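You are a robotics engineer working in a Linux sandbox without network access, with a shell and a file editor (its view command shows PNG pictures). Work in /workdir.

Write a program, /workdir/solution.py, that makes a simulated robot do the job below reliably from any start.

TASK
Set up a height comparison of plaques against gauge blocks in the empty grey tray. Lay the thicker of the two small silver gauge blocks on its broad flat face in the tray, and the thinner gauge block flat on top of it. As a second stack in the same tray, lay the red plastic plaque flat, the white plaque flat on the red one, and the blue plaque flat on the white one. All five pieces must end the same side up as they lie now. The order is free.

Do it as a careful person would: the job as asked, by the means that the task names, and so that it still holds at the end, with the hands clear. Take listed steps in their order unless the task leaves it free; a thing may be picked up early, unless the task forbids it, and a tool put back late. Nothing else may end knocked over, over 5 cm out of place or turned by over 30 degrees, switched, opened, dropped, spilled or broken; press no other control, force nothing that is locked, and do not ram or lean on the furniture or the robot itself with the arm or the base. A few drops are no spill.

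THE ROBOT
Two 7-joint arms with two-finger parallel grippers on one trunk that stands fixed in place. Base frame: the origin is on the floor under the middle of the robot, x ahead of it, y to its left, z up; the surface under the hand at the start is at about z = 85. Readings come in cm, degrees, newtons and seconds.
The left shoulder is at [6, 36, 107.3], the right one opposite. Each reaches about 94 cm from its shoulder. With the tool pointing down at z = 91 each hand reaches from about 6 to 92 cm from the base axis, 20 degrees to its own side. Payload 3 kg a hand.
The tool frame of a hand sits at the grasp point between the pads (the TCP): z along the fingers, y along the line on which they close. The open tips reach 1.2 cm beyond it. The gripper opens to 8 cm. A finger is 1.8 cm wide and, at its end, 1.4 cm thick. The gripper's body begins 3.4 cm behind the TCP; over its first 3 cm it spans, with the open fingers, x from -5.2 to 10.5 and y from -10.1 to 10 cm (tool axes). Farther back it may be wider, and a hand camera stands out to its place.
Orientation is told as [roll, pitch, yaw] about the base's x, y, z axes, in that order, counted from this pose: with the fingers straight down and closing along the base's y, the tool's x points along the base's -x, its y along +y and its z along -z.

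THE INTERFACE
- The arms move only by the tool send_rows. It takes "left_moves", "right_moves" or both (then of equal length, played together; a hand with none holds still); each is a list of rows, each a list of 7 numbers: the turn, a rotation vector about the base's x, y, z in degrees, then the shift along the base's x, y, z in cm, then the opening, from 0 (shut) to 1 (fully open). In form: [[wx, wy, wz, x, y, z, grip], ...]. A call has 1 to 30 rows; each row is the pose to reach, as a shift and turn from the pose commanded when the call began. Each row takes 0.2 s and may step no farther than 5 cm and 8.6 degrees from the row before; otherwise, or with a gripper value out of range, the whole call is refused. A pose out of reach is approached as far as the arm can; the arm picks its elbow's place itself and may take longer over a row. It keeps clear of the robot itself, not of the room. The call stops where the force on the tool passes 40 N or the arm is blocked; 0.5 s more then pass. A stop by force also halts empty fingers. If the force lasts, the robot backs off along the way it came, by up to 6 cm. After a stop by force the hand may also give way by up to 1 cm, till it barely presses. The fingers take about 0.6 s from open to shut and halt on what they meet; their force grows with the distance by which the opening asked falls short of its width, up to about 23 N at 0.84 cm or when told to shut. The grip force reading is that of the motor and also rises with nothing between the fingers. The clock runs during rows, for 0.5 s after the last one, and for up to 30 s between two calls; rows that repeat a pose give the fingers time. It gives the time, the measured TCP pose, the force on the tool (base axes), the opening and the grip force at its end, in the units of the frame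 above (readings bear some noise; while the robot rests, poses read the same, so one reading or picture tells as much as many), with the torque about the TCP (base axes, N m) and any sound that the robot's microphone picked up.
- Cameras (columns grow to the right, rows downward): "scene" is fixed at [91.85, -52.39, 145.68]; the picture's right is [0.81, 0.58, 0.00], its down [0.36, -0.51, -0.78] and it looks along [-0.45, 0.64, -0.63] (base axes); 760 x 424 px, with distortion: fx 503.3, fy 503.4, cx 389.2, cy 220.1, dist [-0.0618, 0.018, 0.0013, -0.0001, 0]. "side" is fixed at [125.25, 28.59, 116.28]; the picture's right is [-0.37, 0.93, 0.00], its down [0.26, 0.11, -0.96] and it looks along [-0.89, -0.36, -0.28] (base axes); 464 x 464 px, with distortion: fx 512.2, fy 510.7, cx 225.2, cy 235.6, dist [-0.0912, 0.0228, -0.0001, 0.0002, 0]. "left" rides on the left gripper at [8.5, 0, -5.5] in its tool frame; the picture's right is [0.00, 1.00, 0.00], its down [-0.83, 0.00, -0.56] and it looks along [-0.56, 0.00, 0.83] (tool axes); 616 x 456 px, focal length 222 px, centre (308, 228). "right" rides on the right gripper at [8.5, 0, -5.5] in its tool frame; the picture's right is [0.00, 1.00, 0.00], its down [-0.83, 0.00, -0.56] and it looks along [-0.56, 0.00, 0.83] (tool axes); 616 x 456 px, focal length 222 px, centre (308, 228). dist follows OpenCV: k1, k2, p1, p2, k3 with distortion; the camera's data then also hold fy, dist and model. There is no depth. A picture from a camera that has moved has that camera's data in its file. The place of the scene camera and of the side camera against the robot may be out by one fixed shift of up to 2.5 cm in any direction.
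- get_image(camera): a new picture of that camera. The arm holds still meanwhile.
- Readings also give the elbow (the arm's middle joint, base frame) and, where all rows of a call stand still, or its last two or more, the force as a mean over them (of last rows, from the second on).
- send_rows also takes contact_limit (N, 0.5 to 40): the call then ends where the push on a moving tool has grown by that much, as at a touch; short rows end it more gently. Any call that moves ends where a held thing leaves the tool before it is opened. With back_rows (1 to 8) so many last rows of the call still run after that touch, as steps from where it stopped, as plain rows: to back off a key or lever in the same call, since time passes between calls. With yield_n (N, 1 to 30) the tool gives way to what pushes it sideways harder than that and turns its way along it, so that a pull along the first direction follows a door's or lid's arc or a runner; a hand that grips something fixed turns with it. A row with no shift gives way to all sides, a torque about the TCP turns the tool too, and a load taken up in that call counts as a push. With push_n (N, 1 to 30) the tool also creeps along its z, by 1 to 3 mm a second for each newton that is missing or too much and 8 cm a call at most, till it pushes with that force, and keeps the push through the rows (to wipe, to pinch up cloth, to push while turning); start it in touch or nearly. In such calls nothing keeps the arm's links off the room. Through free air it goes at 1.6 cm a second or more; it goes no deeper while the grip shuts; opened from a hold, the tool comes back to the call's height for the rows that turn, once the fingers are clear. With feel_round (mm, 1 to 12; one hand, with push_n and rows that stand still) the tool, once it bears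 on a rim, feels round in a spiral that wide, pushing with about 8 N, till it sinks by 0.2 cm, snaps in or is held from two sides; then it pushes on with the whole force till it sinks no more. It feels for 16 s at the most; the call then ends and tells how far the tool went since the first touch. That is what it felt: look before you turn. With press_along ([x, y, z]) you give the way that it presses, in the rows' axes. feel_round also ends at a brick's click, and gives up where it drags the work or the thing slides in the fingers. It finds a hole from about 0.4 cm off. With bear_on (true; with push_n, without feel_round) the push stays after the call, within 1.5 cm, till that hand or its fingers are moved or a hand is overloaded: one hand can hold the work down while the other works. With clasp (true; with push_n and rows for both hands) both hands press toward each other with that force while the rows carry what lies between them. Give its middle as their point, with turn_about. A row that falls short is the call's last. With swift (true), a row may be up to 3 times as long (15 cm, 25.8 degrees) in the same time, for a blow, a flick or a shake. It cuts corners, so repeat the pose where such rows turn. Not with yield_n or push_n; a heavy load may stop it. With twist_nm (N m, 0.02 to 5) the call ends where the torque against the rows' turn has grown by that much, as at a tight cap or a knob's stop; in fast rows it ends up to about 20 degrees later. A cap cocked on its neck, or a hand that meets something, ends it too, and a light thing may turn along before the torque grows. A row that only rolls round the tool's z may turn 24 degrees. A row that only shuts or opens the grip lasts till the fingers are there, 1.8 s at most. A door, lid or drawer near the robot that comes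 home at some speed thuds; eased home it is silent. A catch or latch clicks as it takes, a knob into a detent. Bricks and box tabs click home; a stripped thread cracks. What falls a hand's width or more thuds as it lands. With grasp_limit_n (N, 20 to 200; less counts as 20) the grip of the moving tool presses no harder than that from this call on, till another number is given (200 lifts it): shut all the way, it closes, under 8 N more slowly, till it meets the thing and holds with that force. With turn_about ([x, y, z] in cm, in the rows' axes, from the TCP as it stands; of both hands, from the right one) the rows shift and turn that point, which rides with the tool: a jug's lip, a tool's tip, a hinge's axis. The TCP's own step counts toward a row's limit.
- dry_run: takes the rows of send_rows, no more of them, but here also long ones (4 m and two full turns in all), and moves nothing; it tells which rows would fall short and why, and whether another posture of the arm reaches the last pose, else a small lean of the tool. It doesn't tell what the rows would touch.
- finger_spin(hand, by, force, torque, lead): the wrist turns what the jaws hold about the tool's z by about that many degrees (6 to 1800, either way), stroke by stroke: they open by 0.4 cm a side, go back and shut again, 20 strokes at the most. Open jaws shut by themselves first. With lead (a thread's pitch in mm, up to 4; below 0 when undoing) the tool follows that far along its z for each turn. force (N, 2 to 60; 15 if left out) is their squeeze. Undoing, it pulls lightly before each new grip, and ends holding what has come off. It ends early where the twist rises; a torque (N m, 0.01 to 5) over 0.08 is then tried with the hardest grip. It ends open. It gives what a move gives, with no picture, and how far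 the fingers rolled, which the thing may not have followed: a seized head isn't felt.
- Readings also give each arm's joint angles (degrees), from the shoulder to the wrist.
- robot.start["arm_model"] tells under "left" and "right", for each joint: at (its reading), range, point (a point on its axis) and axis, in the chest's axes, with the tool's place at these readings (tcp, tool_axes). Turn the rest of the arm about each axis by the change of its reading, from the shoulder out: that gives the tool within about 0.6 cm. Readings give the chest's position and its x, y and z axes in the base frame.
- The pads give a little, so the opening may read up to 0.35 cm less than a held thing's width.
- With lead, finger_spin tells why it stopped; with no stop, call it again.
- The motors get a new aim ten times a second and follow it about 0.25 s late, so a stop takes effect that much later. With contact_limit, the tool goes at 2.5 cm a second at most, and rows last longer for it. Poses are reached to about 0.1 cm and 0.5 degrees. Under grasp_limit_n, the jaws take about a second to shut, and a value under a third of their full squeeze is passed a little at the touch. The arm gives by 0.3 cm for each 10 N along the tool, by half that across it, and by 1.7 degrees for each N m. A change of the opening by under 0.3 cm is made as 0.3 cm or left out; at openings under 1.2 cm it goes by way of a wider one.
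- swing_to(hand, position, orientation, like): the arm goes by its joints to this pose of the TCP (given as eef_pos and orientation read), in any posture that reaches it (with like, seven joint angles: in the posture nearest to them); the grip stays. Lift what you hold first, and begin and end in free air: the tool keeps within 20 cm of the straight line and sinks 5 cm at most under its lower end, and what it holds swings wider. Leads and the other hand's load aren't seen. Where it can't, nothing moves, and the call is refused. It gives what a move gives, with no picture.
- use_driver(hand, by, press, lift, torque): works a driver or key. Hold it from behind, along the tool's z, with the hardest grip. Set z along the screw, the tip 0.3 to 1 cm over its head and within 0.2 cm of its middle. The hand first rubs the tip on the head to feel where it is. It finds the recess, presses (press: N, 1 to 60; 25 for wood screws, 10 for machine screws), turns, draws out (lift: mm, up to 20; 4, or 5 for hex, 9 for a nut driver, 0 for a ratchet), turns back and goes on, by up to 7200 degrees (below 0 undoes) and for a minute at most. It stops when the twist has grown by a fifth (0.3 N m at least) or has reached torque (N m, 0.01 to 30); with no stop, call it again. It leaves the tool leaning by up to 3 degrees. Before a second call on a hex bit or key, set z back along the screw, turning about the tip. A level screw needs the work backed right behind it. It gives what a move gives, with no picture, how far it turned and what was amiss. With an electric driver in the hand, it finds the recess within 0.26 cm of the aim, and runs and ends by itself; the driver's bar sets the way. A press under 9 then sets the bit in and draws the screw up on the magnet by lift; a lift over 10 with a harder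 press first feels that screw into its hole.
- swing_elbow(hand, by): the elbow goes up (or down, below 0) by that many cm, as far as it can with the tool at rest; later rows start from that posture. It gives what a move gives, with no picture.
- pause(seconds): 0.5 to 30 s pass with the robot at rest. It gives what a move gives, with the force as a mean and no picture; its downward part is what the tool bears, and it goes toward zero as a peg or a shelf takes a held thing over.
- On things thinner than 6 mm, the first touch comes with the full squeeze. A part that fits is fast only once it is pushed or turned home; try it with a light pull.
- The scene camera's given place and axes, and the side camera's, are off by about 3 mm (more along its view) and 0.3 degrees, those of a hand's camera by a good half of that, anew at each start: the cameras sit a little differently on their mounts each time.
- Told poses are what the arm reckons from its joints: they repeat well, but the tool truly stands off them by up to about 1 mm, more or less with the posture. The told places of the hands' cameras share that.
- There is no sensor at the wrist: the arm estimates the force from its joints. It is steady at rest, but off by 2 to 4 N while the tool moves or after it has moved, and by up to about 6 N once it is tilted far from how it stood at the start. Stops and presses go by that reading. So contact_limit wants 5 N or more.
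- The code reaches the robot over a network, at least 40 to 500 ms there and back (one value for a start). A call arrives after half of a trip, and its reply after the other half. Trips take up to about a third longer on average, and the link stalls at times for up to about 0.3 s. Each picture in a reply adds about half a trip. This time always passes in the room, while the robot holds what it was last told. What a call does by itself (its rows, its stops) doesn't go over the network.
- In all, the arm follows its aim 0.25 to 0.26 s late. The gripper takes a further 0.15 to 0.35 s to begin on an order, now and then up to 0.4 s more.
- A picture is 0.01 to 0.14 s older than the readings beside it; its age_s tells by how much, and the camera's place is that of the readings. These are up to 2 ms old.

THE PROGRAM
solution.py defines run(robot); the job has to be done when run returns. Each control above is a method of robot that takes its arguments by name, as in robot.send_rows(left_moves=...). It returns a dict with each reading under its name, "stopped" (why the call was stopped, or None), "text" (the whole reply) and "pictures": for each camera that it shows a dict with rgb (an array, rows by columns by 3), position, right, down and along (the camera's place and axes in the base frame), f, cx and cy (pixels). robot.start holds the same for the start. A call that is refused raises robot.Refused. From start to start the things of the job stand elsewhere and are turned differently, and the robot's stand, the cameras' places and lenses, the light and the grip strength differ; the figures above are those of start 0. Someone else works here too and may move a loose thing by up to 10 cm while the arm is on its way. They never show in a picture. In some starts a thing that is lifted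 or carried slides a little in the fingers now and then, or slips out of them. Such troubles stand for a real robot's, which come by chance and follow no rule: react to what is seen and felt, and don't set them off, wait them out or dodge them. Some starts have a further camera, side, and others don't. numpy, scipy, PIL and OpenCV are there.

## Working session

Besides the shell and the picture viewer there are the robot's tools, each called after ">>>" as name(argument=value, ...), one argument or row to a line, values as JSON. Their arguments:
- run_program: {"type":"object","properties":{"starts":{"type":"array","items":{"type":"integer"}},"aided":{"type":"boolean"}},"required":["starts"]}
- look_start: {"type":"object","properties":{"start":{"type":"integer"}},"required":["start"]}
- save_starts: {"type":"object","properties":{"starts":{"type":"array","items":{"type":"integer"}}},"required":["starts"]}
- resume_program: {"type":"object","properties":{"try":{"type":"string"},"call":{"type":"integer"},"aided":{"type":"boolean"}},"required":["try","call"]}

Start 0 reads:
time: 0.0
left_eef_pos: [49.61, 23.62, 113.59]
left_orientation: [0.0, 0.0, 0.2]
left_wrist_force: [0.0, 0.0, 0.0]
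left_torque: [0.0, 0.0, 0.0]
left_gripper_width: 8.01
left_grip_force: 0.1
left_joint angles: [6.2, -18.9, 8.6, 129.0, 2.9, 69.8, 13.5]
left_elbow: [3.31, 35.02, 139.79]
right_eef_pos: [44.93, -25.16, 108.26]
right_orientation: [0.0, -0.1, 0.1]
right_wrist_force: [0.0, 0.0, 0.0]
right_torque: [0.0, 0.0, 0.0]
right_gripper_width: 8.01
right_grip_force: 0.0
right_joint angles: [9.6, -25.8, 5.5, 143.2, 2.7, 62.5, 13.2]
right_elbow: [-0.41, -36.3, 139.29]
chest position: [-0.02, -0.01, 107.3]
chest axes: [[1.0, 0.0, 0.0], [0.0, 1.0, 0.0], [0.0, 0.0, 1.0]]
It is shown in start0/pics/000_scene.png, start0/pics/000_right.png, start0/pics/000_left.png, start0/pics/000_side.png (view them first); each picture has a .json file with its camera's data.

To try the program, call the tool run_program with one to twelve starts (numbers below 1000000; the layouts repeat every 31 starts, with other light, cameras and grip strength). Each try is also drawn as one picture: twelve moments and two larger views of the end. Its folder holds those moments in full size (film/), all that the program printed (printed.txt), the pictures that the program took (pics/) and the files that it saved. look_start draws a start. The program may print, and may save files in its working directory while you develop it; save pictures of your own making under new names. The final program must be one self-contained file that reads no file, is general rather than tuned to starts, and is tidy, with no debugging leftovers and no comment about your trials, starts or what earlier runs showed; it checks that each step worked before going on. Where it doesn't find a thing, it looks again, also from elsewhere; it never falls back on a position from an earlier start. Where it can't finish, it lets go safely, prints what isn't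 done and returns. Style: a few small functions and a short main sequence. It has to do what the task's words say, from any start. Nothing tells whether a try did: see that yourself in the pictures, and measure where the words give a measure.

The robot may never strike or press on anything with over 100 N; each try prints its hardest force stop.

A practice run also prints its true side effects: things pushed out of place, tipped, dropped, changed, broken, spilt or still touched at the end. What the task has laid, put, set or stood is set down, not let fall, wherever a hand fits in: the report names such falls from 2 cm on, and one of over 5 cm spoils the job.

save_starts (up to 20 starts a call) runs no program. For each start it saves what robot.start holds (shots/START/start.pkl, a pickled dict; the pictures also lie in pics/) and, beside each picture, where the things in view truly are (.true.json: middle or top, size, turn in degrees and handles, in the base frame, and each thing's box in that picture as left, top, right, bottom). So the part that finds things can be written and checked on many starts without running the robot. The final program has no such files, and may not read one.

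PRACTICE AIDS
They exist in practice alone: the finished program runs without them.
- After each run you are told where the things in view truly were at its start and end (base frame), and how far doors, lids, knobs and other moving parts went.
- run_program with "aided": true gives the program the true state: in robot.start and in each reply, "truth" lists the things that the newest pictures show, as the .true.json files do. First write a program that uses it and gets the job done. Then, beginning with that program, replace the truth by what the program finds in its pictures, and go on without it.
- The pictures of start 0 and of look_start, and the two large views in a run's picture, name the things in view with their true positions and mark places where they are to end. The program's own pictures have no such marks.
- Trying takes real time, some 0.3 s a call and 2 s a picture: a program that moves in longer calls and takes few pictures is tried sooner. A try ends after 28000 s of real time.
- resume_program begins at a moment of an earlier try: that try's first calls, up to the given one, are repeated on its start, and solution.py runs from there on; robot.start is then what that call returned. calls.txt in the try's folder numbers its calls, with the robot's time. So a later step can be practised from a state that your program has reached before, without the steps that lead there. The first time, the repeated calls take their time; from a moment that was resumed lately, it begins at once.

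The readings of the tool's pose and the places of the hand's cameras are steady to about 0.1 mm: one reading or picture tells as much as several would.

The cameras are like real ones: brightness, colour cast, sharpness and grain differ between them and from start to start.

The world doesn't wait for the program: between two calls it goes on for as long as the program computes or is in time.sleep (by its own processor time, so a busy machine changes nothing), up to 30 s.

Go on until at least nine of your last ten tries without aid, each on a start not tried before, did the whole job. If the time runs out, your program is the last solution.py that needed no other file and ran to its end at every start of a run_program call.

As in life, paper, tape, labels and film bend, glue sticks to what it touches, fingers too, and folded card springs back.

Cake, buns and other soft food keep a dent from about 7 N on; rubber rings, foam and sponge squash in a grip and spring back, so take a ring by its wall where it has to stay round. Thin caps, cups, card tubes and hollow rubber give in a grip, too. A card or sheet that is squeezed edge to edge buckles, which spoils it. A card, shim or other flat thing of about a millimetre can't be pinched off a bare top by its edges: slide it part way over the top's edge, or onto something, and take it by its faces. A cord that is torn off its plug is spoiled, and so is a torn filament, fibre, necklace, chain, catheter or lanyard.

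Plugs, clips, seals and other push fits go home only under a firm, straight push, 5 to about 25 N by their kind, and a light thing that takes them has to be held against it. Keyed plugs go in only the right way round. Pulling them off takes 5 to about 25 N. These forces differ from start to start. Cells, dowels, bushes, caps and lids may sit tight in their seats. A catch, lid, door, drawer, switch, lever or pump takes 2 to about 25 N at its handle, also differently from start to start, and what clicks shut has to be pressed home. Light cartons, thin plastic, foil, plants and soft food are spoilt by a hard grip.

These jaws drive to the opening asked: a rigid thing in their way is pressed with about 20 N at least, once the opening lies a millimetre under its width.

```bash
cd /workdir && ls -laR . | head -50 && cat start0/pics/*.json && nproc && python3 -c "import cv2, scipy, numpy; print(cv2.__version__, scipy.__version__, numpy.__version__)"
```

```text
.:
total 16
drwxr-xr-x  4 agent agent 4096 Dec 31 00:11 .
drwxr-xr-x 22 root  root  4096 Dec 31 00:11 ..
drwxr-xr-x  2 agent agent 4096 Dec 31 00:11 pics
drwxr-xr-x  3 agent agent 4096 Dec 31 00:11 start0

./pics:
total 8
drwxr-xr-x 2 agent agent 4096 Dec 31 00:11 .
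drwxr-xr-x 4 agent agent 4096 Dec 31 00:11 ..

./start0:
total 12
drwxr-xr-x 3 agent agent 4096 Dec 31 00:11 .
drwxr-xr-x 4 agent agent 4096 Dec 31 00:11 ..
drwxr-xr-x 2 agent agent 4096 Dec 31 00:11 pics

./start0/pics:
total 1524
drwxr-xr-x 2 agent agent   4096 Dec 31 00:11 .
drwxr-xr-x 3 agent agent   4096 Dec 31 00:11 ..
-rw-r--r-- 1 agent agent    193 Jan  1  1970 000_left.json
-rw-r--r-- 1 agent agent 379003 Jan  1  1970 000_left.png
-rw-r--r-- 1 agent agent    193 Jan  1  1970 000_right.json
-rw-r--r-- 1 agent agent 392558 Jan  1  1970 000_right.png
-rw-r--r-- 1 agent agent    274 Jan  1  1970 000_scene.json
-rw-r--r-- 1 agent agent 478657 Jan  1  1970 000_scene.png
-rw-r--r-- 1 agent agent    276 Jan  1  1970 000_side.json
-rw-r--r-- 1 agent agent 282523 Jan  1  1970 000_side.png
{"position": [41.09, 23.63, 119.12], "right": [-0.0034, 1.0, 0.0013], "down": [0.8264, 0.0021, 0.5631], "along": [0.5631, 0.0029, -0.8264], "f": 222.2, "cx": 308.0, "cy": 228.0, "age_s": 0.028}{"position": [36.51, -25.25, 113.71], "right": [-0.002, 1.0, 0.0007], "down": [0.8258, 0.0013, 0.5639], "along": [0.5639, 0.0017, -0.8258], "f": 222.2, "cx": 308.0, "cy": 228.0, "age_s": 0.013}{"position": [91.85, -52.39, 145.68], "right": [0.8138, 0.5812, 0.0], "down": [0.3633, -0.5087, -0.7805], "along": [-0.4536, 0.6352, -0.6251], "f": 503.3, "cx": 389.2, "cy": 220.1, "fy": 503.4, "dist": [-0.0618, 0.018, 0.0013, -0.0001, 0], "model": "radial", "age_s": 0.033}{"position": [125.25, 28.59, 116.28], "right": [-0.3735, 0.9276, 0.0], "down": [0.2641, 0.1063, -0.9586], "along": [-0.8892, -0.3581, -0.2847], "f": 512.2, "cx": 225.2, "cy": 235.6, "fy": 510.7, "dist": [-0.0912, 0.0228, -0.0001, 0.0002, 0], "model": "radial", "age_s": 0.027}2
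4.12.0 1.16.1 2.3.5
```

View /workdir/start0/pics/000_scene.png

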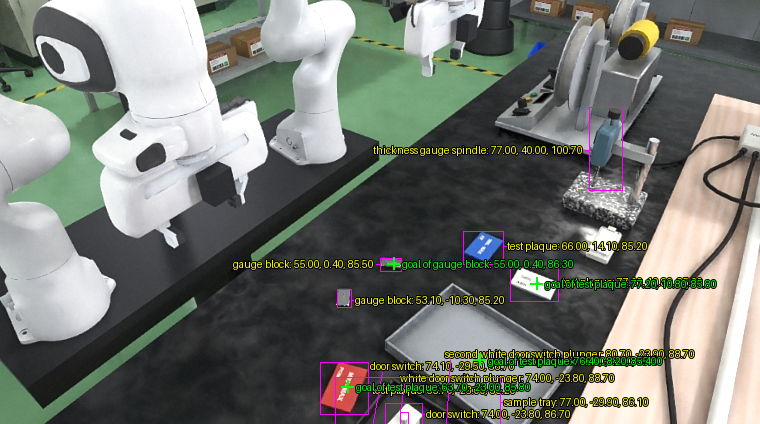

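View /workdir/start0/pics/000_right.png

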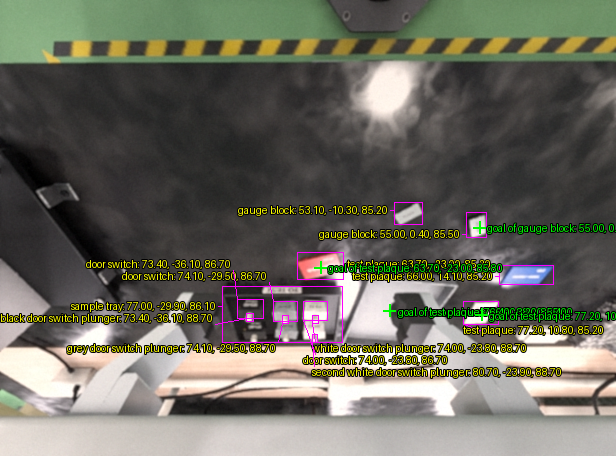

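View /workdir/start0/pics/000_left.png

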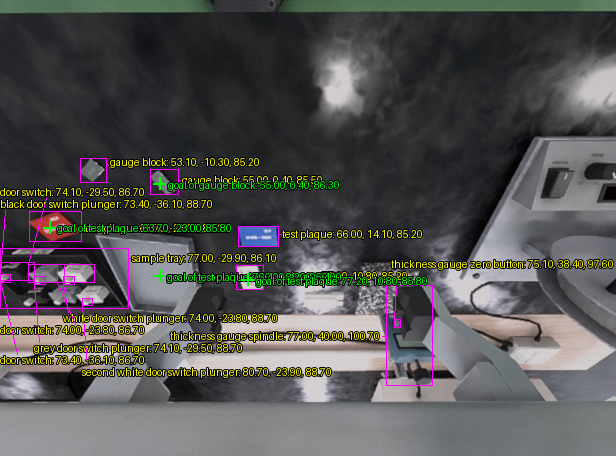

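View /workdir/start0/pics/000_side.png

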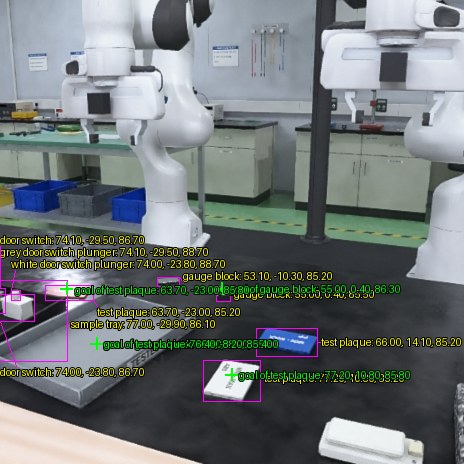

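>>> save_starts(
  starts=[0,1,2,3,4,5,6,7,8,9,10,11,12,13,14,15,16,17,18,19],
)

```text
shots/0: start.pkl, pics/000_scene.true.json, pics/000_right.true.json, pics/000_left.true.json, pics/000_side.true.json
shots/1: start.pkl, pics/000_scene.true.json, pics/000_right.true.json, pics/000_left.true.json, pics/000_side.true.json
shots/2: start.pkl, pics/000_scene.true.json, pics/000_right.true.json, pics/000_left.true.json, pics/000_side.true.json
shots/3: start.pkl, pics/000_scene.true.json, pics/000_right.true.json, pics/000_left.true.json, pics/000_side.true.json
shots/4: start.pkl, pics/000_scene.true.json, pics/000_right.true.json, pics/000_left.true.json, pics/000_side.true.json
shots/5: start.pkl, pics/000_scene.true.json, pics/000_right.true.json, pics/000_left.true.json, pics/000_side.true.json
shots/6: start.pkl, pics/000_scene.true.json, pics/000_right.true.json, pics/000_left.true.json, pics/000_side.true.json
shots/7: start.pkl, pics/000_scene.true.json, pics/000_right.true.json, pics/000_left.true.json, pics/000_side.true.json
shots/8: start.pkl, pics/000_scene.true.json, pics/000_right.true.json, pics/000_left.true.json, pics/000_side.true.json
shots/9: start.pkl, pics/000_scene.true.json, pics/000_right.true.json, pics/000_left.true.json, pics/000_side.true.json
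shots/10: start.pkl, pics/000_scene.true.json, pics/000_right.true.json, pics/000_left.true.json, pics/000_side.true.json
shots/11: start.pkl, pics/000_scene.true.json, pics/000_right.true.json, pics/000_left.true.json, pics/000_side.true.json
shots/12: start.pkl, pics/000_scene.true.json, pics/000_right.true.json, pics/000_left.true.json, pics/000_side.true.json
shots/13: start.pkl, pics/000_scene.true.json, pics/000_right.true.json, pics/000_left.true.json, pics/000_side.true.json
shots/14: start.pkl, pics/000_scene.true.json, pics/000_right.true.json, pics/000_left.true.json, pics/000_side.true.json
shots/15: start.pkl, pics/000_scene.true.json, pics/000_right.true.json, pics/000_left.true.json, pics/000_side.true.json
shots/16: start.pkl, pics/000_scene.true.json, pics/000_right.true.json, pics/000_left.true.json, pics/000_side.true.json
shots/17: start.pkl, pics/000_scene.true.json, pics/000_right.true.json, pics/000_left.true.json, pics/000_side.true.json
shots/18: start.pkl, pics/000_scene.true.json, pics/000_right.true.json, pics/000_left.true.json, pics/000_side.true.json
shots/19: start.pkl, pics/000_scene.true.json, pics/000_right.true.json, pics/000_left.true.json, pics/000_side.true.json
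```

```bash
cd /workdir && cat shots/0/pics/000_scene.true.json; echo; cat shots/0/pics/000_left.true.json; echo; python3 -c "
import pickle
s=pickle.load(open('shots/0/start.pkl','rb'))
for k,v in s.items():
    if k=='pictures':
        for c,p in v.items(): print(c,{a:(b if a!='rgb' else b.shape) for a,b in p.items()})
    else: print(k,v)
"; ls shots/*/pics | head -40
```

```text
{"time_s": 0.0, "things": [{"name": "gauge block", "centre": [55.0, 0.4, 85.5], "size": [3.5, 2.0, 1.0], "yaw": 26.0, "tilt": 0, "foot_top_z": [85.0, 86.0], "box": [380, 258, 401, 271]}, {"name": "tested sample tray", "top": [76.4, -8.2, 85.4], "size": [19.2, 13.2], "yaw": 172.0}, {"name": "gauge block", "centre": [53.1, -10.3, 85.2], "size": [3.5, 2.0, 0.5], "yaw": 125.0, "tilt": 0, "foot_top_z": [85.0, 85.5], "box": [337, 289, 351, 307]}, {"name": "test plaque", "centre": [63.7, -23.0, 85.2], "size": [7.0, 4.5, 0.5], "yaw": -72.0, "tilt": 0, "foot_top_z": [85.0, 85.5], "box": [320, 362, 368, 414]}, {"name": "test plaque", "centre": [77.2, 10.8, 85.2], "size": [7.0, 4.5, 0.5], "yaw": 3.0, "tilt": 0, "foot_top_z": [85.0, 85.5], "box": [510, 267, 558, 301]}, {"name": "test plaque", "centre": [66.0, 14.1, 85.2], "size": [7.0, 4.5, 0.5], "yaw": -90.0, "tilt": 0, "foot_top_z": [85.0, 85.5], "box": [463, 231, 503, 264]}, {"name": "thickness gauge zero button", "centre": [75.1, 38.4, 97.6], "handles": [[74.7, 38.4, 97.6]], "moves": "slides", "axis": [1.0, 0.0, 0.0], "now": -0.0, "shut_open": [0.0, 0.3]}, {"name": "thickness gauge spindle", "centre": [77.0, 40.0, 100.7], "handles": [[77.0, 40.0, 104.8]], "moves": "slides", "axis": [0.0, 0.0, 1.0], "now": -0.0, "shut_open": [0.0, 3.5], "box": [589, 107, 622, 190]}, {"name": "white door switch plunger", "centre": [74.0, -23.8, 88.7], "handles": [[74.0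, -23.8, 89.3]], "moves": "slides", "axis": [0.0, 0.0, -1.0], "now": -0.0, "shut_open": [0.0, 0.8], "box": [400, 412, 408, 425]}, {"name": "grey door switch plunger", "centre": [74.1, -29.5, 88.7], "handles": [[74.1, -29.5, 89.3]], "moves": "slides", "axis": [0.0, 0.0, -1.0], "now": -0.0, "shut_open": [0.0, 0.8]}, {"name": "door switch", "centre": [74.0, -23.8, 86.7], "size": [4.4, 2.6, 2.7], "yaw": -95.0, "tilt": 0, "foot_top_z": [85.4, 88.1], "box": [385, 403, 422, 447]}, {"name": "black door switch plunger", "centre": [73.4, -36.1, 88.7], "handles": [[73.4, -36.1, 89.3]], "moves": "slides", "axis": [0.0, 0.0, -1.0], "now": -0.0, "shut_open": [0.0, 0.8]}, {"name": "door switch", "centre": [74.1, -29.5, 86.7], "size": [4.4, 2.6, 2.7], "yaw": -85.0, "tilt": 0, "foot_top_z": [85.4, 88.1], "box": [370, 438, 395, 449]}, {"name": "door switch", "centre": [73.4, -36.1, 86.7], "size": [4.4, 2.6, 2.7], "yaw": -91.0, "tilt": 0, "foot_top_z": [85.4, 88.1]}, {"name": "sample tray", "centre": [77.0, -29.9, 86.1], "size": [22.0, 16.0, 2.2], "yaw": -90.0, "tilt": 0, "foot_top_z": [85.0, 87.2], "box": [335, 377, 500, 448]}, {"name": "second white door switch plunger", "centre": [80.7, -23.9, 88.7], "handles": [[80.7, -23.9, 89.3]], "moves": "slides", "axis": [0.0, 0.0, -1.0], "now": -0.0, "shut_open": [0.0, 0.8], "box": [445, 442, 455, 448]}]}
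{"time_s": 0.0, "things": [{"name": "gauge block", "centre": [55.0, 0.4, 85.5], "size": [3.5, 2.0, 1.0], "yaw": 26.0, "tilt": 0, "foot_top_z": [85.0, 86.0], "box": [150, 169, 178, 194]}, {"name": "tested sample tray", "top": [76.4, -8.2, 85.4], "size": [19.2, 13.2], "yaw": 172.0}, {"name": "gauge block", "centre": [53.1, -10.3, 85.2], "size": [3.5, 2.0, 0.5], "yaw": 125.0, "tilt": 0, "foot_top_z": [85.0, 85.5], "box": [80, 158, 106, 182]}, {"name": "test plaque", "centre": [63.7, -23.0, 85.2], "size": [7.0, 4.5, 0.5], "yaw": -72.0, "tilt": 0, "foot_top_z": [85.0, 85.5], "box": [29, 211, 81, 241]}, {"name": "test plaque", "centre": [77.2, 10.8, 85.2], "size": [7.0, 4.5, 0.5], "yaw": 3.0, "tilt": 0, "foot_top_z": [85.0, 85.5], "box": [236, 265, 263, 289]}, {"name": "test plaque", "centre": [66.0, 14.1, 85.2], "size": [7.0, 4.5, 0.5], "yaw": -90.0, "tilt": 0, "foot_top_z": [85.0, 85.5], "box": [238, 226, 278, 246]}, {"name": "thickness gauge zero button", "centre": [75.1, 38.4, 97.6], "handles": [[74.7, 38.4, 97.6]], "moves": "slides", "axis": [1.0, 0.0, 0.0], "now": -0.0, "shut_open": [0.0, 0.3], "box": [394, 319, 400, 327]}, {"name": "thickness gauge spindle", "centre": [77.0, 40.0, 100.7], "handles": [[77.0, 40.0, 104.8]], "moves": "slides", "axis": [0.0, 0.0, 1.0], "now": -0.0, "shut_open": [0.0, 3.5], "box": [386, 285, 432, 385]}, {"name": "white door switch plunger", "centre": [74.0, -23.8, 88.7], "handles": [[74.0, -23.8, 89.3]], "moves": "slides", "axis": [0.0, 0.0, -1.0], "now": -0.0, "shut_open": [0.0, 0.8], "box": [63, 276, 74, 284]}, {"name": "grey door switch plunger", "centre": [74.1, -29.5, 88.7], "handles": [[74.1, -29.5, 89.3]], "moves": "slides", "axis": [0.0, 0.0, -1.0], "now": -0.0, "shut_open": [0.0, 0.8], "box": [34, 276, 45, 284]}, {"name": "door switch",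 "centre": [74.0, -23.8, 86.7], "size": [4.4, 2.6, 2.7], "yaw": -95.0, "tilt": 0, "foot_top_z": [85.4, 88.1], "box": [57, 264, 94, 282]}, {"name": "black door switch plunger", "centre": [73.4, -36.1, 88.7], "handles": [[73.4, -36.1, 89.3]], "moves": "slides", "axis": [0.0, 0.0, -1.0], "now": -0.0, "shut_open": [0.0, 0.8], "box": [0, 274, 10, 282]}, {"name": "door switch", "centre": [74.1, -29.5, 86.7], "size": [4.4, 2.6, 2.7], "yaw": -85.0, "tilt": 0, "foot_top_z": [85.4, 88.1], "box": [28, 264, 64, 282]}, {"name": "door switch", "centre": [73.4, -36.1, 86.7], "size": [4.4, 2.6, 2.7], "yaw": -91.0, "tilt": 0, "foot_top_z": [85.4, 88.1], "box": [0, 262, 34, 280]}, {"name": "sample tray", "centre": [77.0, -29.9, 86.1], "size": [22.0, 16.0, 2.2], "yaw": -90.0, "tilt": 0, "foot_top_z": [85.0, 87.2], "box": [0, 248, 128, 308]}, {"name": "second white door switch plunger", "centre": [80.7, -23.9, 88.7], "handles": [[80.7, -23.9, 89.3]], "moves": "slides", "axis": [0.0, 0.0, -1.0], "now": -0.0, "shut_open": [0.0, 0.8], "box": [82, 298, 92, 305]}]}
stopped None
text time: 0.0
left_eef_pos: [49.61, 23.62, 113.59]
left_orientation: [0.0, 0.0, 0.2]
left_wrist_force: [0.0, 0.0, 0.0]
left_torque: [0.0, 0.0, 0.0]
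left_gripper_width: 8.01
left_grip_force: 0.1
left_joint angles: [6.2, -18.9, 8.6, 129.0, 2.9, 69.8, 13.5]
left_elbow: [3.31, 35.02, 139.79]
right_eef_pos: [44.93, -25.16, 108.26]
right_orientation: [0.0, -0.1, 0.1]
right_wrist_force: [0.0, 0.0, 0.0]
right_torque: [0.0, 0.0, 0.0]
right_gripper_width: 8.01
right_grip_force: 0.0
right_joint angles: [9.6, -25.8, 5.5, 143.2, 2.7, 62.5, 13.2]
right_elbow: [-0.41, -36.3, 139.29]
chest position: [-0.02, -0.01, 107.3]
chest axes: [[1.0, 0.0, 0.0], [0.0, 1.0, 0.0], [0.0, 0.0, 1.0]]
time 0.0
left_eef_pos [49.61, 23.62, 113.59]
left_orientation [0.0, 0.0, 0.2]
left_wrist_force [0.0, 0.0, 0.0]
left_torque [0.0, 0.0, 0.0]
left_gripper_width 8.01
left_grip_force 0.1
left_joint angles [6.2, -18.9, 8.6, 129.0, 2.9, 69.8, 13.5]
left_elbow [3.31, 35.02, 139.79]
right_eef_pos [44.93, -25.16, 108.26]
right_orientation [0.0, -0.1, 0.1]
right_wrist_force [0.0, 0.0, 0.0]
right_torque [0.0, 0.0, 0.0]
right_gripper_width 8.01
right_grip_force 0.0
right_joint angles [9.6, -25.8, 5.5, 143.2, 2.7, 62.5, 13.2]
right_elbow [-0.41, -36.3, 139.29]
chest position [-0.02, -0.01, 107.3]
chest axes [[1.0, 0.0, 0.0], [0.0, 1.0, 0.0], [0.0, 0.0, 1.0]]
scene {'position': array([ 91.85, -52.39, 145.68]), 'right': array([0.8138, 0.5812, 0.    ]), 'down': array([ 0.3633, -0.5087, -0.7805]), 'along': array([-0.4536,  0.6352, -0.6251]), 'f': 503.3, 'cx': 389.2, 'cy': 220.1, 'fy': 503.4, 'dist': array([-0.0618,  0.018 ,  0.0013, -0.0001,  0.    ]), 'model': 'radial', 'age_s': 0.033, 'rgb': (424, 760, 3)}
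right {'position': array([ 36.51, -25.25, 113.71]), 'right': array([-2.e-03,  1.e+00,  7.e-04]), 'down': array([0.8258, 0.0013, 0.5639]), 'along': array([ 0.5639,  0.0017, -0.8258]), 'f': 222.2, 'cx': 308.0, 'cy': 228.0, 'age_s': 0.013, 'rgb': (456, 616, 3)}
left {'position': array([ 41.09,  23.63, 119.12]), 'right': array([-0.0034,  1.    ,  0.0013]), 'down': array([0.8264, 0.0021, 0.5631]), 'along': array([ 0.5631,  0.0029, -0.8264]), 'f': 222.2, 'cx': 308.0, 'cy': 228.0, 'age_s': 0.028, 'rgb': (456, 616, 3)}
side {'position': array([125.25,  28.59, 116.28]), 'right': array([-0.3735,  0.9276,  0.    ]), 'down': array([ 0.2641,  0.1063, -0.9586]), 'along': array([-0.8892, -0.3581, -0.2847]), 'f': 512.2, 'cx': 225.2, 'cy': 235.6, 'fy': 510.7, 'dist': array([-0.0912,  0.0228, -0.0001,  0.0002,  0.    ]), 'model': 'radial', 'age_s': 0.027, 'rgb': (464, 464, 3)}
arm_model {'left': {'at': [6.24, -18.95, 8.61, 129.01, 2.93, 69.79, 13.52], 'range': [[-164.0, 164.0], [-99.0, 99.0], [-164.0, 164.0], [6.0, 174.0], [-164.0, 164.0], [-33.0, 179.0], [-209.0, 119.0]], 'point': [[6.0, 36.0, 0.0], [6.0, 36.0, 0.0], [-4.2, 37.11, 29.89], [3.33, 35.05, 32.54], [41.06, 25.65, 26.98], [41.06, 25.65, 26.98], [49.62, 23.63, 16.28]], 'axis': [[0.0, 0.0, -1.0], [0.1086, 0.9941, 0.0], [0.3228, -0.0353, -0.9458], [0.2481, 0.9675, 0.0486], [-0.9129, 0.2167, 0.3459], [0.2312, 0.9729, 0.0007], [0.0002, -0.0008, 1.0]], 'slides': [False, False, False, False, False, False, False], 'tcp': [49.62, 23.63, 6.28], 'tool_axes': [[-1.0, -0.0026, 0.0002], [-0.0026, 1.0, 0.0008], [-0.0002, 0.0008, -1.0]]}, 'right': {'at': [9.55, -25.79, 5.54, 143.18, 2.7, 62.48, 13.24], 'range': [[-164.0, 164.0], [-99.0, 99.0], [-164.0, 164.0], [6.0, 174.0], [-164.0, 164.0], [-33.0, 179.0], [-209.0, 119.0]], 'point': [[6.0, -36.0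, 0.0], [6.0, -36.0, 0.0], [-7.56, -38.28, 28.45], [-0.4, -36.27, 32.02], [36.37, -27.18, 21.63], [36.37, -27.18, 21.63], [44.94, -25.16, 10.94]], 'axis': [[0.0, 0.0, 1.0], [-0.1659, 0.9861, 0.0], [-0.4291, -0.0722, 0.9004], [-0.2509, 0.9671, -0.042], [0.8636, 0.204, -0.4612], [-0.23, 0.9732, -0.0003], [0.0011, 0.0, -1.0]], 'slides': [False, False, False, False, False, False, False], 'tcp': [44.95, -25.16, 0.94], 'tool_axes': [[-1.0, -0.0011, -0.0011], [-0.0011, 1.0, 0.0], [0.0011, 0.0, -1.0]]}}
shots/0/pics:
000_left.json
000_left.png
000_left.true.json
000_right.json
000_right.png
000_right.true.json
000_scene.json
000_scene.png
000_scene.true.json
000_side.json
000_side.png
000_side.true.json

shots/1/pics:
000_left.json
000_left.png
000_left.true.json
000_right.json
000_right.png
000_right.true.json
000_scene.json
000_scene.png
000_scene.true.json
000_side.json
000_side.png
000_side.true.json

shots/10/pics:
000_left.json
000_left.png
000_left.true.json
000_right.json
000_right.png
000_right.true.json
000_scene.json
000_scene.png
000_scene.true.json
000_side.json
000_side.png
```

>>> save_starts(
  starts=[20,21,22,23,24,25,26,27,28,29,30],
)

```text
shots/20: start.pkl, pics/000_scene.true.json, pics/000_right.true.json, pics/000_left.true.json, pics/000_side.true.json
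shots/21: start.pkl, pics/000_scene.true.json, pics/000_right.true.json, pics/000_left.true.json, pics/000_side.true.json
shots/22: start.pkl, pics/000_scene.true.json, pics/000_right.true.json, pics/000_left.true.json, pics/000_side.true.json
shots/23: start.pkl, pics/000_scene.true.json, pics/000_right.true.json, pics/000_left.true.json, pics/000_side.true.json
shots/24: start.pkl, pics/000_scene.true.json, pics/000_right.true.json, pics/000_left.true.json, pics/000_side.true.json
shots/25: start.pkl, pics/000_scene.true.json, pics/000_right.true.json, pics/000_left.true.json, pics/000_side.true.json
shots/26: start.pkl, pics/000_scene.true.json, pics/000_right.true.json, pics/000_left.true.json, pics/000_side.true.json
shots/27: start.pkl, pics/000_scene.true.json, pics/000_right.true.json, pics/000_left.true.json, pics/000_side.true.json
shots/28: start.pkl, pics/000_scene.true.json, pics/000_right.true.json, pics/000_left.true.json, pics/000_side.true.json
shots/29: start.pkl, pics/000_scene.true.json, pics/000_right.true.json, pics/000_left.true.json, pics/000_side.true.json
shots/30: start.pkl, pics/000_scene.true.json, pics/000_right.true.json, pics/000_left.true.json, pics/000_side.true.json
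```

```bash
cd /workdir && cat > lay.py <<'E'
import json,glob,pickle
for s in range(31):
    th=[]
    for f in sorted(glob.glob(f'shots/{s}/pics/*.true.json')):
        for t in json.load(open(f))['things']:
            t=dict(t); t.pop('box',None)
            if t not in th: th.append(t)
    st=pickle.load(open(f'shots/{s}/start.pkl','rb'))
    print(s, list(st['pictures']), st['left_eef_pos'], st['right_eef_pos'], st['chest position'], st['pictures']['scene']['position'])
    for t in th:
        if 'size' in t and t['name']!='door switch':
            print('    ',t['name'],t.get('centre',t.get('top')),t['size'],t['yaw'])
E
python3 lay.py > lay.txt; head -120 lay.txt
```

```text
0 ['scene', 'right', 'left', 'side'] [49.61, 23.62, 113.59] [44.93, -25.16, 108.26] [-0.02, -0.01, 107.3] [ 91.85 -52.39 145.68]
     gauge block [55.0, 0.4, 85.5] [3.5, 2.0, 1.0] 26.0
     tested sample tray [76.4, -8.2, 85.4] [19.2, 13.2] 172.0
     gauge block [53.1, -10.3, 85.2] [3.5, 2.0, 0.5] 125.0
     test plaque [63.7, -23.0, 85.2] [7.0, 4.5, 0.5] -72.0
     test plaque [77.2, 10.8, 85.2] [7.0, 4.5, 0.5] 3.0
     test plaque [66.0, 14.1, 85.2] [7.0, 4.5, 0.5] -90.0
     sample tray [77.0, -29.9, 86.1] [22.0, 16.0, 2.2] -90.0
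1 ['scene', 'right', 'left', 'side'] [60.69, 19.79, 111.68] [59.16, -27.86, 110.86] [0.0, 0.0, 107.29] [ 94.66 -51.33 150.75]
     gauge block [55.1, -3.7, 85.5] [3.5, 2.0, 1.0] -71.0
     tested sample tray [76.1, -14.4, 85.4] [19.2, 13.2] 32.0
     gauge block [56.9, -8.9, 85.2] [3.5, 2.0, 0.5] 125.0
     test plaque [56.5, -25.9, 85.2] [7.0, 4.5, 0.5] 116.0
     test plaque [70.9, 10.0, 85.2] [7.0, 4.5, 0.5] -110.0
     test plaque [60.8, 4.7, 85.2] [7.0, 4.5, 0.5] 54.0
     sample tray [76.1, -14.4, 86.1] [22.0, 16.0, 2.2] 32.0
2 ['scene', 'right', 'left', 'side'] [52.75, 32.47, 109.31] [59.61, -20.36, 114.76] [0.01, -0.0, 107.28] [100.35  36.66 162.31]
     gauge block [58.0, 7.4, 85.5] [3.5, 2.0, 1.0] 162.0
     tested sample tray [81.2, 1.0, 85.4] [19.2, 13.2] -88.0
     gauge block [51.6, 3.1, 85.2] [3.5, 2.0, 0.5] -15.0
     test plaque [60.3, -6.0, 85.2] [7.0, 4.5, 0.5] 55.0
     test plaque [77.3, 28.0, 85.2] [7.0, 4.5, 0.5] -138.0
     test plaque [65.3, 19.3, 85.2] [7.0, 4.5, 0.5] -30.0
     sample tray [81.2, -24.0, 86.1] [22.0, 16.0, 2.2] -90.0
3 ['scene', 'right', 'left', 'side'] [53.45, 32.72, 112.75] [58.08, -24.63, 113.27] [-0.01, 0.01, 107.31] [ 85.56  46.92 157.98]
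     gauge block [54.8, 4.0, 85.5] [3.5, 2.0, 1.0] 73.0
     tested sample tray [78.3, -4.0, 85.4] [19.2, 13.2] -88.0
     gauge block [56.3, -1.6, 85.2] [3.5, 2.0, 0.5] 106.0
     test plaque [56.2, -14.4, 85.2] [7.0, 4.5, 0.5] 115.0
     test plaque [73.6, 19.9, 85.2] [7.0, 4.5, 0.5] 72.0
     test plaque [63.2, 13.1, 85.2] [7.0, 4.5, 0.5] 42.0
4 ['scene', 'right', 'left', 'side'] [52.46, 20.4, 114.34] [49.47, -20.25, 107.26] [-0.01, -0.01, 107.29] [ 90.82 -58.21 141.08]
     gauge block [55.0, 8.7, 85.5] [3.5, 2.0, 1.0] 57.0
     tested sample tray [75.9, -4.1, 85.4] [19.2, 13.2] 6.0
     gauge block [49.8, -9.9, 85.2] [3.5, 2.0, 0.5] 37.0
     test plaque [50.3, -17.9, 85.2] [7.0, 4.5, 0.5] 135.0
     test plaque [76.1, 10.5, 85.2] [7.0, 4.5, 0.5] 88.0
     test plaque [64.8, 15.4, 85.2] [7.0, 4.5, 0.5] 48.0
     sample tray [77.0, -32.9, 86.1] [22.0, 16.0, 2.2] -90.0
     sample tray [75.9, -4.1, 86.1] [22.0, 16.0, 2.2] 6.0
5 ['scene', 'right', 'left', 'side'] [63.33, 17.32, 109.9] [53.64, -34.11, 111.19] [-0.01, 0.0, 107.3] [106.9   21.56 159.4 ]
     gauge block [65.0, -2.3, 85.5] [3.5, 2.0, 1.0] -5.0
     tested sample tray [82.0, -15.7, 85.4] [19.2, 13.2] -88.0
     gauge block [64.5, -11.2, 85.2] [3.5, 2.0, 0.5] 77.0
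     test plaque [57.2, -22.7, 85.2] [7.0, 4.5, 0.5] 45.0
     test plaque [79.4, 15.2, 85.2] [7.0, 4.5, 0.5] -97.0
     test plaque [67.4, 7.2, 85.2] [7.0, 4.5, 0.5] 34.0
     lamp module [89.0, 16.3, 86.1] [9.0, 4.0, 2.2] -90.0
     thickness gauge [85.0, 40.0, 93.7] [11.0, 14.0, 17.5] -90.0
6 ['scene', 'right', 'left', 'side'] [51.74, 16.04, 114.65] [48.04, -32.66, 106.09] [0.01, -0.0, 107.29] [104.41 -20.06 163.31]
     gauge block [54.4, -0.8, 85.5] [3.5, 2.0, 1.0] -51.0
     tested sample tray [79.4, -15.8, 85.4] [19.2, 13.2] -89.0
     gauge block [53.1, -14.2, 85.2] [3.5, 2.0, 0.5] 164.0
     test plaque [50.6, -21.8, 85.2] [7.0, 4.5, 0.5] 146.0
     test plaque [77.7, 11.4, 85.2] [7.0, 4.5, 0.5] -98.0
     test plaque [60.4, 4.2, 85.2] [7.0, 4.5, 0.5] -79.0
     sample tray [77.0, -42.0, 86.1] [22.0, 16.0, 2.2] -90.0
7 ['scene', 'right', 'left', 'side'] [56.99, 28.84, 114.22] [58.8, -16.96, 113.93] [0.0, 0.01, 107.3] [ 17.27 -61.21 140.81]
     gauge block [44.4, 9.4, 85.5] [3.5, 2.0, 1.0] -109.0
     tested sample tray [72.7, -3.2, 85.4] [19.2, 13.2] -100.0
     gauge block [46.9, -8.9, 85.2] [3.5, 2.0, 0.5] 63.0
     test plaque [45.6, -21.2, 85.2] [7.0, 4.5, 0.5] 115.0
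     test plaque [71.6, 14.9, 85.2] [7.0, 4.5, 0.5] -45.0
     test plaque [62.0, 18.1, 85.2] [7.0, 4.5, 0.5] -156.0
8 ['scene', 'right', 'left', 'side'] [49.42, 32.01, 113.05] [64.56, -15.11, 105.48] [0.0, -0.01, 107.3] [123.79  16.95 147.71]
     gauge block [61.4, 8.8, 85.5] [3.5, 2.0, 1.0] -154.0
     tested sample tray [80.1, 6.1, 85.4] [19.2, 13.2] -91.0
     gauge block [61.9, 3.1, 85.2] [3.5, 2.0, 0.5] -154.0
     test plaque [50.3, -11.4, 85.2] [7.0, 4.5, 0.5] -41.0
     test plaque [74.1, 28.6, 85.2] [7.0, 4.5, 0.5] 43.0
     test plaque [65.1, 27.1, 85.2] [7.0, 4.5, 0.5] 4.0
     sample tray [77.0, -19.8, 86.1] [22.0, 16.0, 2.2] -90.0
9 ['scene', 'right', 'left', 'side'] [55.3, 15.84, 108.78] [61.03, -25.21, 108.74] [0.01, 0.01, 107.29] [107.45  -7.93 154.41]
     gauge block [55.5, -2.3, 85.5] [3.5, 2.0, 1.0] 58.0
     tested sample tray [75.9, -11.5, 85.4] [19.2, 13.2] -89.0
     gauge block [48.9, -6.8, 85.2] [3.5, 2.0, 0.5] -128.0
     test plaque [59.1, -20.3, 85.2] [7.0, 4.5, 0.5] 178.0
     test plaque [76.2, 8.7, 85.2] [7.0, 4.5, 0.5] -141.0
     test plaque [64.7, 20.3, 85.2] [7.0, 4.5, 0.5] 31.0
     sample tray [77.0, -35.0, 86.1] [22.0, 16.0, 2.2] -90.0
10 ['scene', 'right', 'left', 'side'] [64.14, 26.22, 115.52] [44.89, -26.39, 111.13] [0.01, 0.01, 107.3] [114.06  11.94 157.75]
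     gauge block [57.3, -1.5, 85.5] [3.5, 2.0, 1.0] -89.0
     tested sample tray [81.7, -10.8, 85.4] [19.2, 13.2] 89.0
     gauge block [67.5, -10.0, 85.2] [3.5, 2.0, 0.5] -57.0
     test plaque [57.3, -25.0, 85.2] [7.0, 4.5, 0.5] -61.0
     test plaque [80.4, 7.5, 85.2] [7.0, 4.5, 0.5] 43.0
     test plaque [70.3, 13.6, 85.2] [7.0, 4.5, 0.5] -161.0
     thickness gauge [85.0, 40.0, 93.7] [11.0, 14.0, 17.5] -90.0
     lamp module [89.0, 15.8, 86.1] [9.0, 4.0, 2.2] -90.0
11 ['scene', 'right', 'left', 'side'] [60.96, 24.24, 113.64] [48.27, -21.46, 113.81] [-0.02, 0.01, 107.3] [108.39   1.42 158.71]
     gauge block [64.8, -0.3, 85.5] [3.5, 2.0, 1.0] 127.0
     tested sample tray [80.0, -9.7, 85.4] [19.2, 13.2] -82.0
     gauge block [54.2, -5.9, 85.2] [3.5, 2.0, 0.5] 101.0
     test plaque [57.8, -17.6, 85.2] [7.0, 4.5, 0.5] -140.0
     test plaque [82.3, 9.3, 85.2] [7.0, 4.5, 0.5] 118.0
     test plaque [66.4, 15.1, 85.2] [7.0, 4.5, 0.5] -111.0
     lamp module [84.6, 23.0, 86.1] [9.0, 4.0, 2.2] -90.0
     thickness gauge [85.0, 40.0, 93.7] [11.0, 14.0, 17.5] -90.0
12 ['scene', 'right', 'left', 'side'] [50.44, 23.1, 107.82] [61.7, -26.27, 112.67] [-0.02, 0.01, 107.3] [ 90.91  48.85 149.73]
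     gauge block [49.5, 10.8, 85.5] [3.5, 2.0, 1.0] 126.0
     tested sample tray [72.4, 2.8, 85.4] [19.2, 13.2] 91.0
     gauge block [45.5, -5.9, 85.2] [3.5, 2.0, 0.5] 40.0
     test plaque [46.7, -18.5, 85.2] [7.0, 4.5, 0.5] -2.0
     test plaque [71.8, 20.5, 85.2] [7.0, 4.5, 0.5] -85.0
     test plaque [61.9, 22.8, 85.2] [7.0, 4.5, 0.5] -19.0
     sample tray [75.3, -24.0, 86.1] [22.0, 16.0, 2.2] -90.0
13 ['scene', 'right', 'left', 'side'] [50.21, 19.72, 108.57] [49.02, -27.9, 109.31] [-0.0, 0.01, 107.29] [ 75.91 -62.64 147.07]
     gauge block [47.7, 2.6, 85.5] [3.5, 2.0, 1.0] -119.0
     tested sample tray [73.0, -8.9, 85.4] [19.2, 13.2] -167.0
     gauge block [51.5, -13.3, 85.2] [3.5, 2.0, 0.5] 71.0
     test plaque [54.4, -21.6, 85.2] [7.0, 4.5, 0.5] -166.0
     test plaque [76.1, 9.1, 85.2] [7.0, 4.5, 0.5] 28.0
     test plaque [66.7, 13.0, 85.2] [7.0, 4.5, 0.5] -55.0
     sample tray [77.0, -35.4, 86.1] [22.0, 16.0, 2.2] -90.0
14 ['scene', 'right', 'left', 'side'] [53.52, 24.67, 112.23] [50.68, -23.63, 113.54] [0.01, 0.0, 107.32] [117.9    5.38 190.57]
     gauge block [47.5, 3.3, 85.5] [3.5, 2.0, 1.0] 60.0
     tested sample tray [68.0, -10.0, 85.4] [19.2, 13.2] -71.0
     gauge block [50.4, -7.5, 85.2] [3.5, 2.0, 0.5] -70.0
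     test plaque [44.0, -19.2, 85.2] [7.0, 4.5, 0.5] -169.0
     test plaque [71.3, 7.1, 85.2] [7.0, 4.5, 0.5] 2.0
```

```bash
cd /workdir && python3 -c "
import cv2,numpy as np
for k in range(2):
    ims=[]
    for s in range(k*12,k*12+12):
        im=cv2.imread(f'shots/{s}/pics/000_scene.png'); im=cv2.resize(im,(640,357)); cv2.putText(im,str(s),(5,25),0,1,(0,255,255),2); ims.append(im)
    cv2.imwrite(f'/tmp/m{k}.png',np.vstack([np.hstack(ims[i*3:i*3+3]) for i in range(4)]))
"
```

```text
(no output)
```

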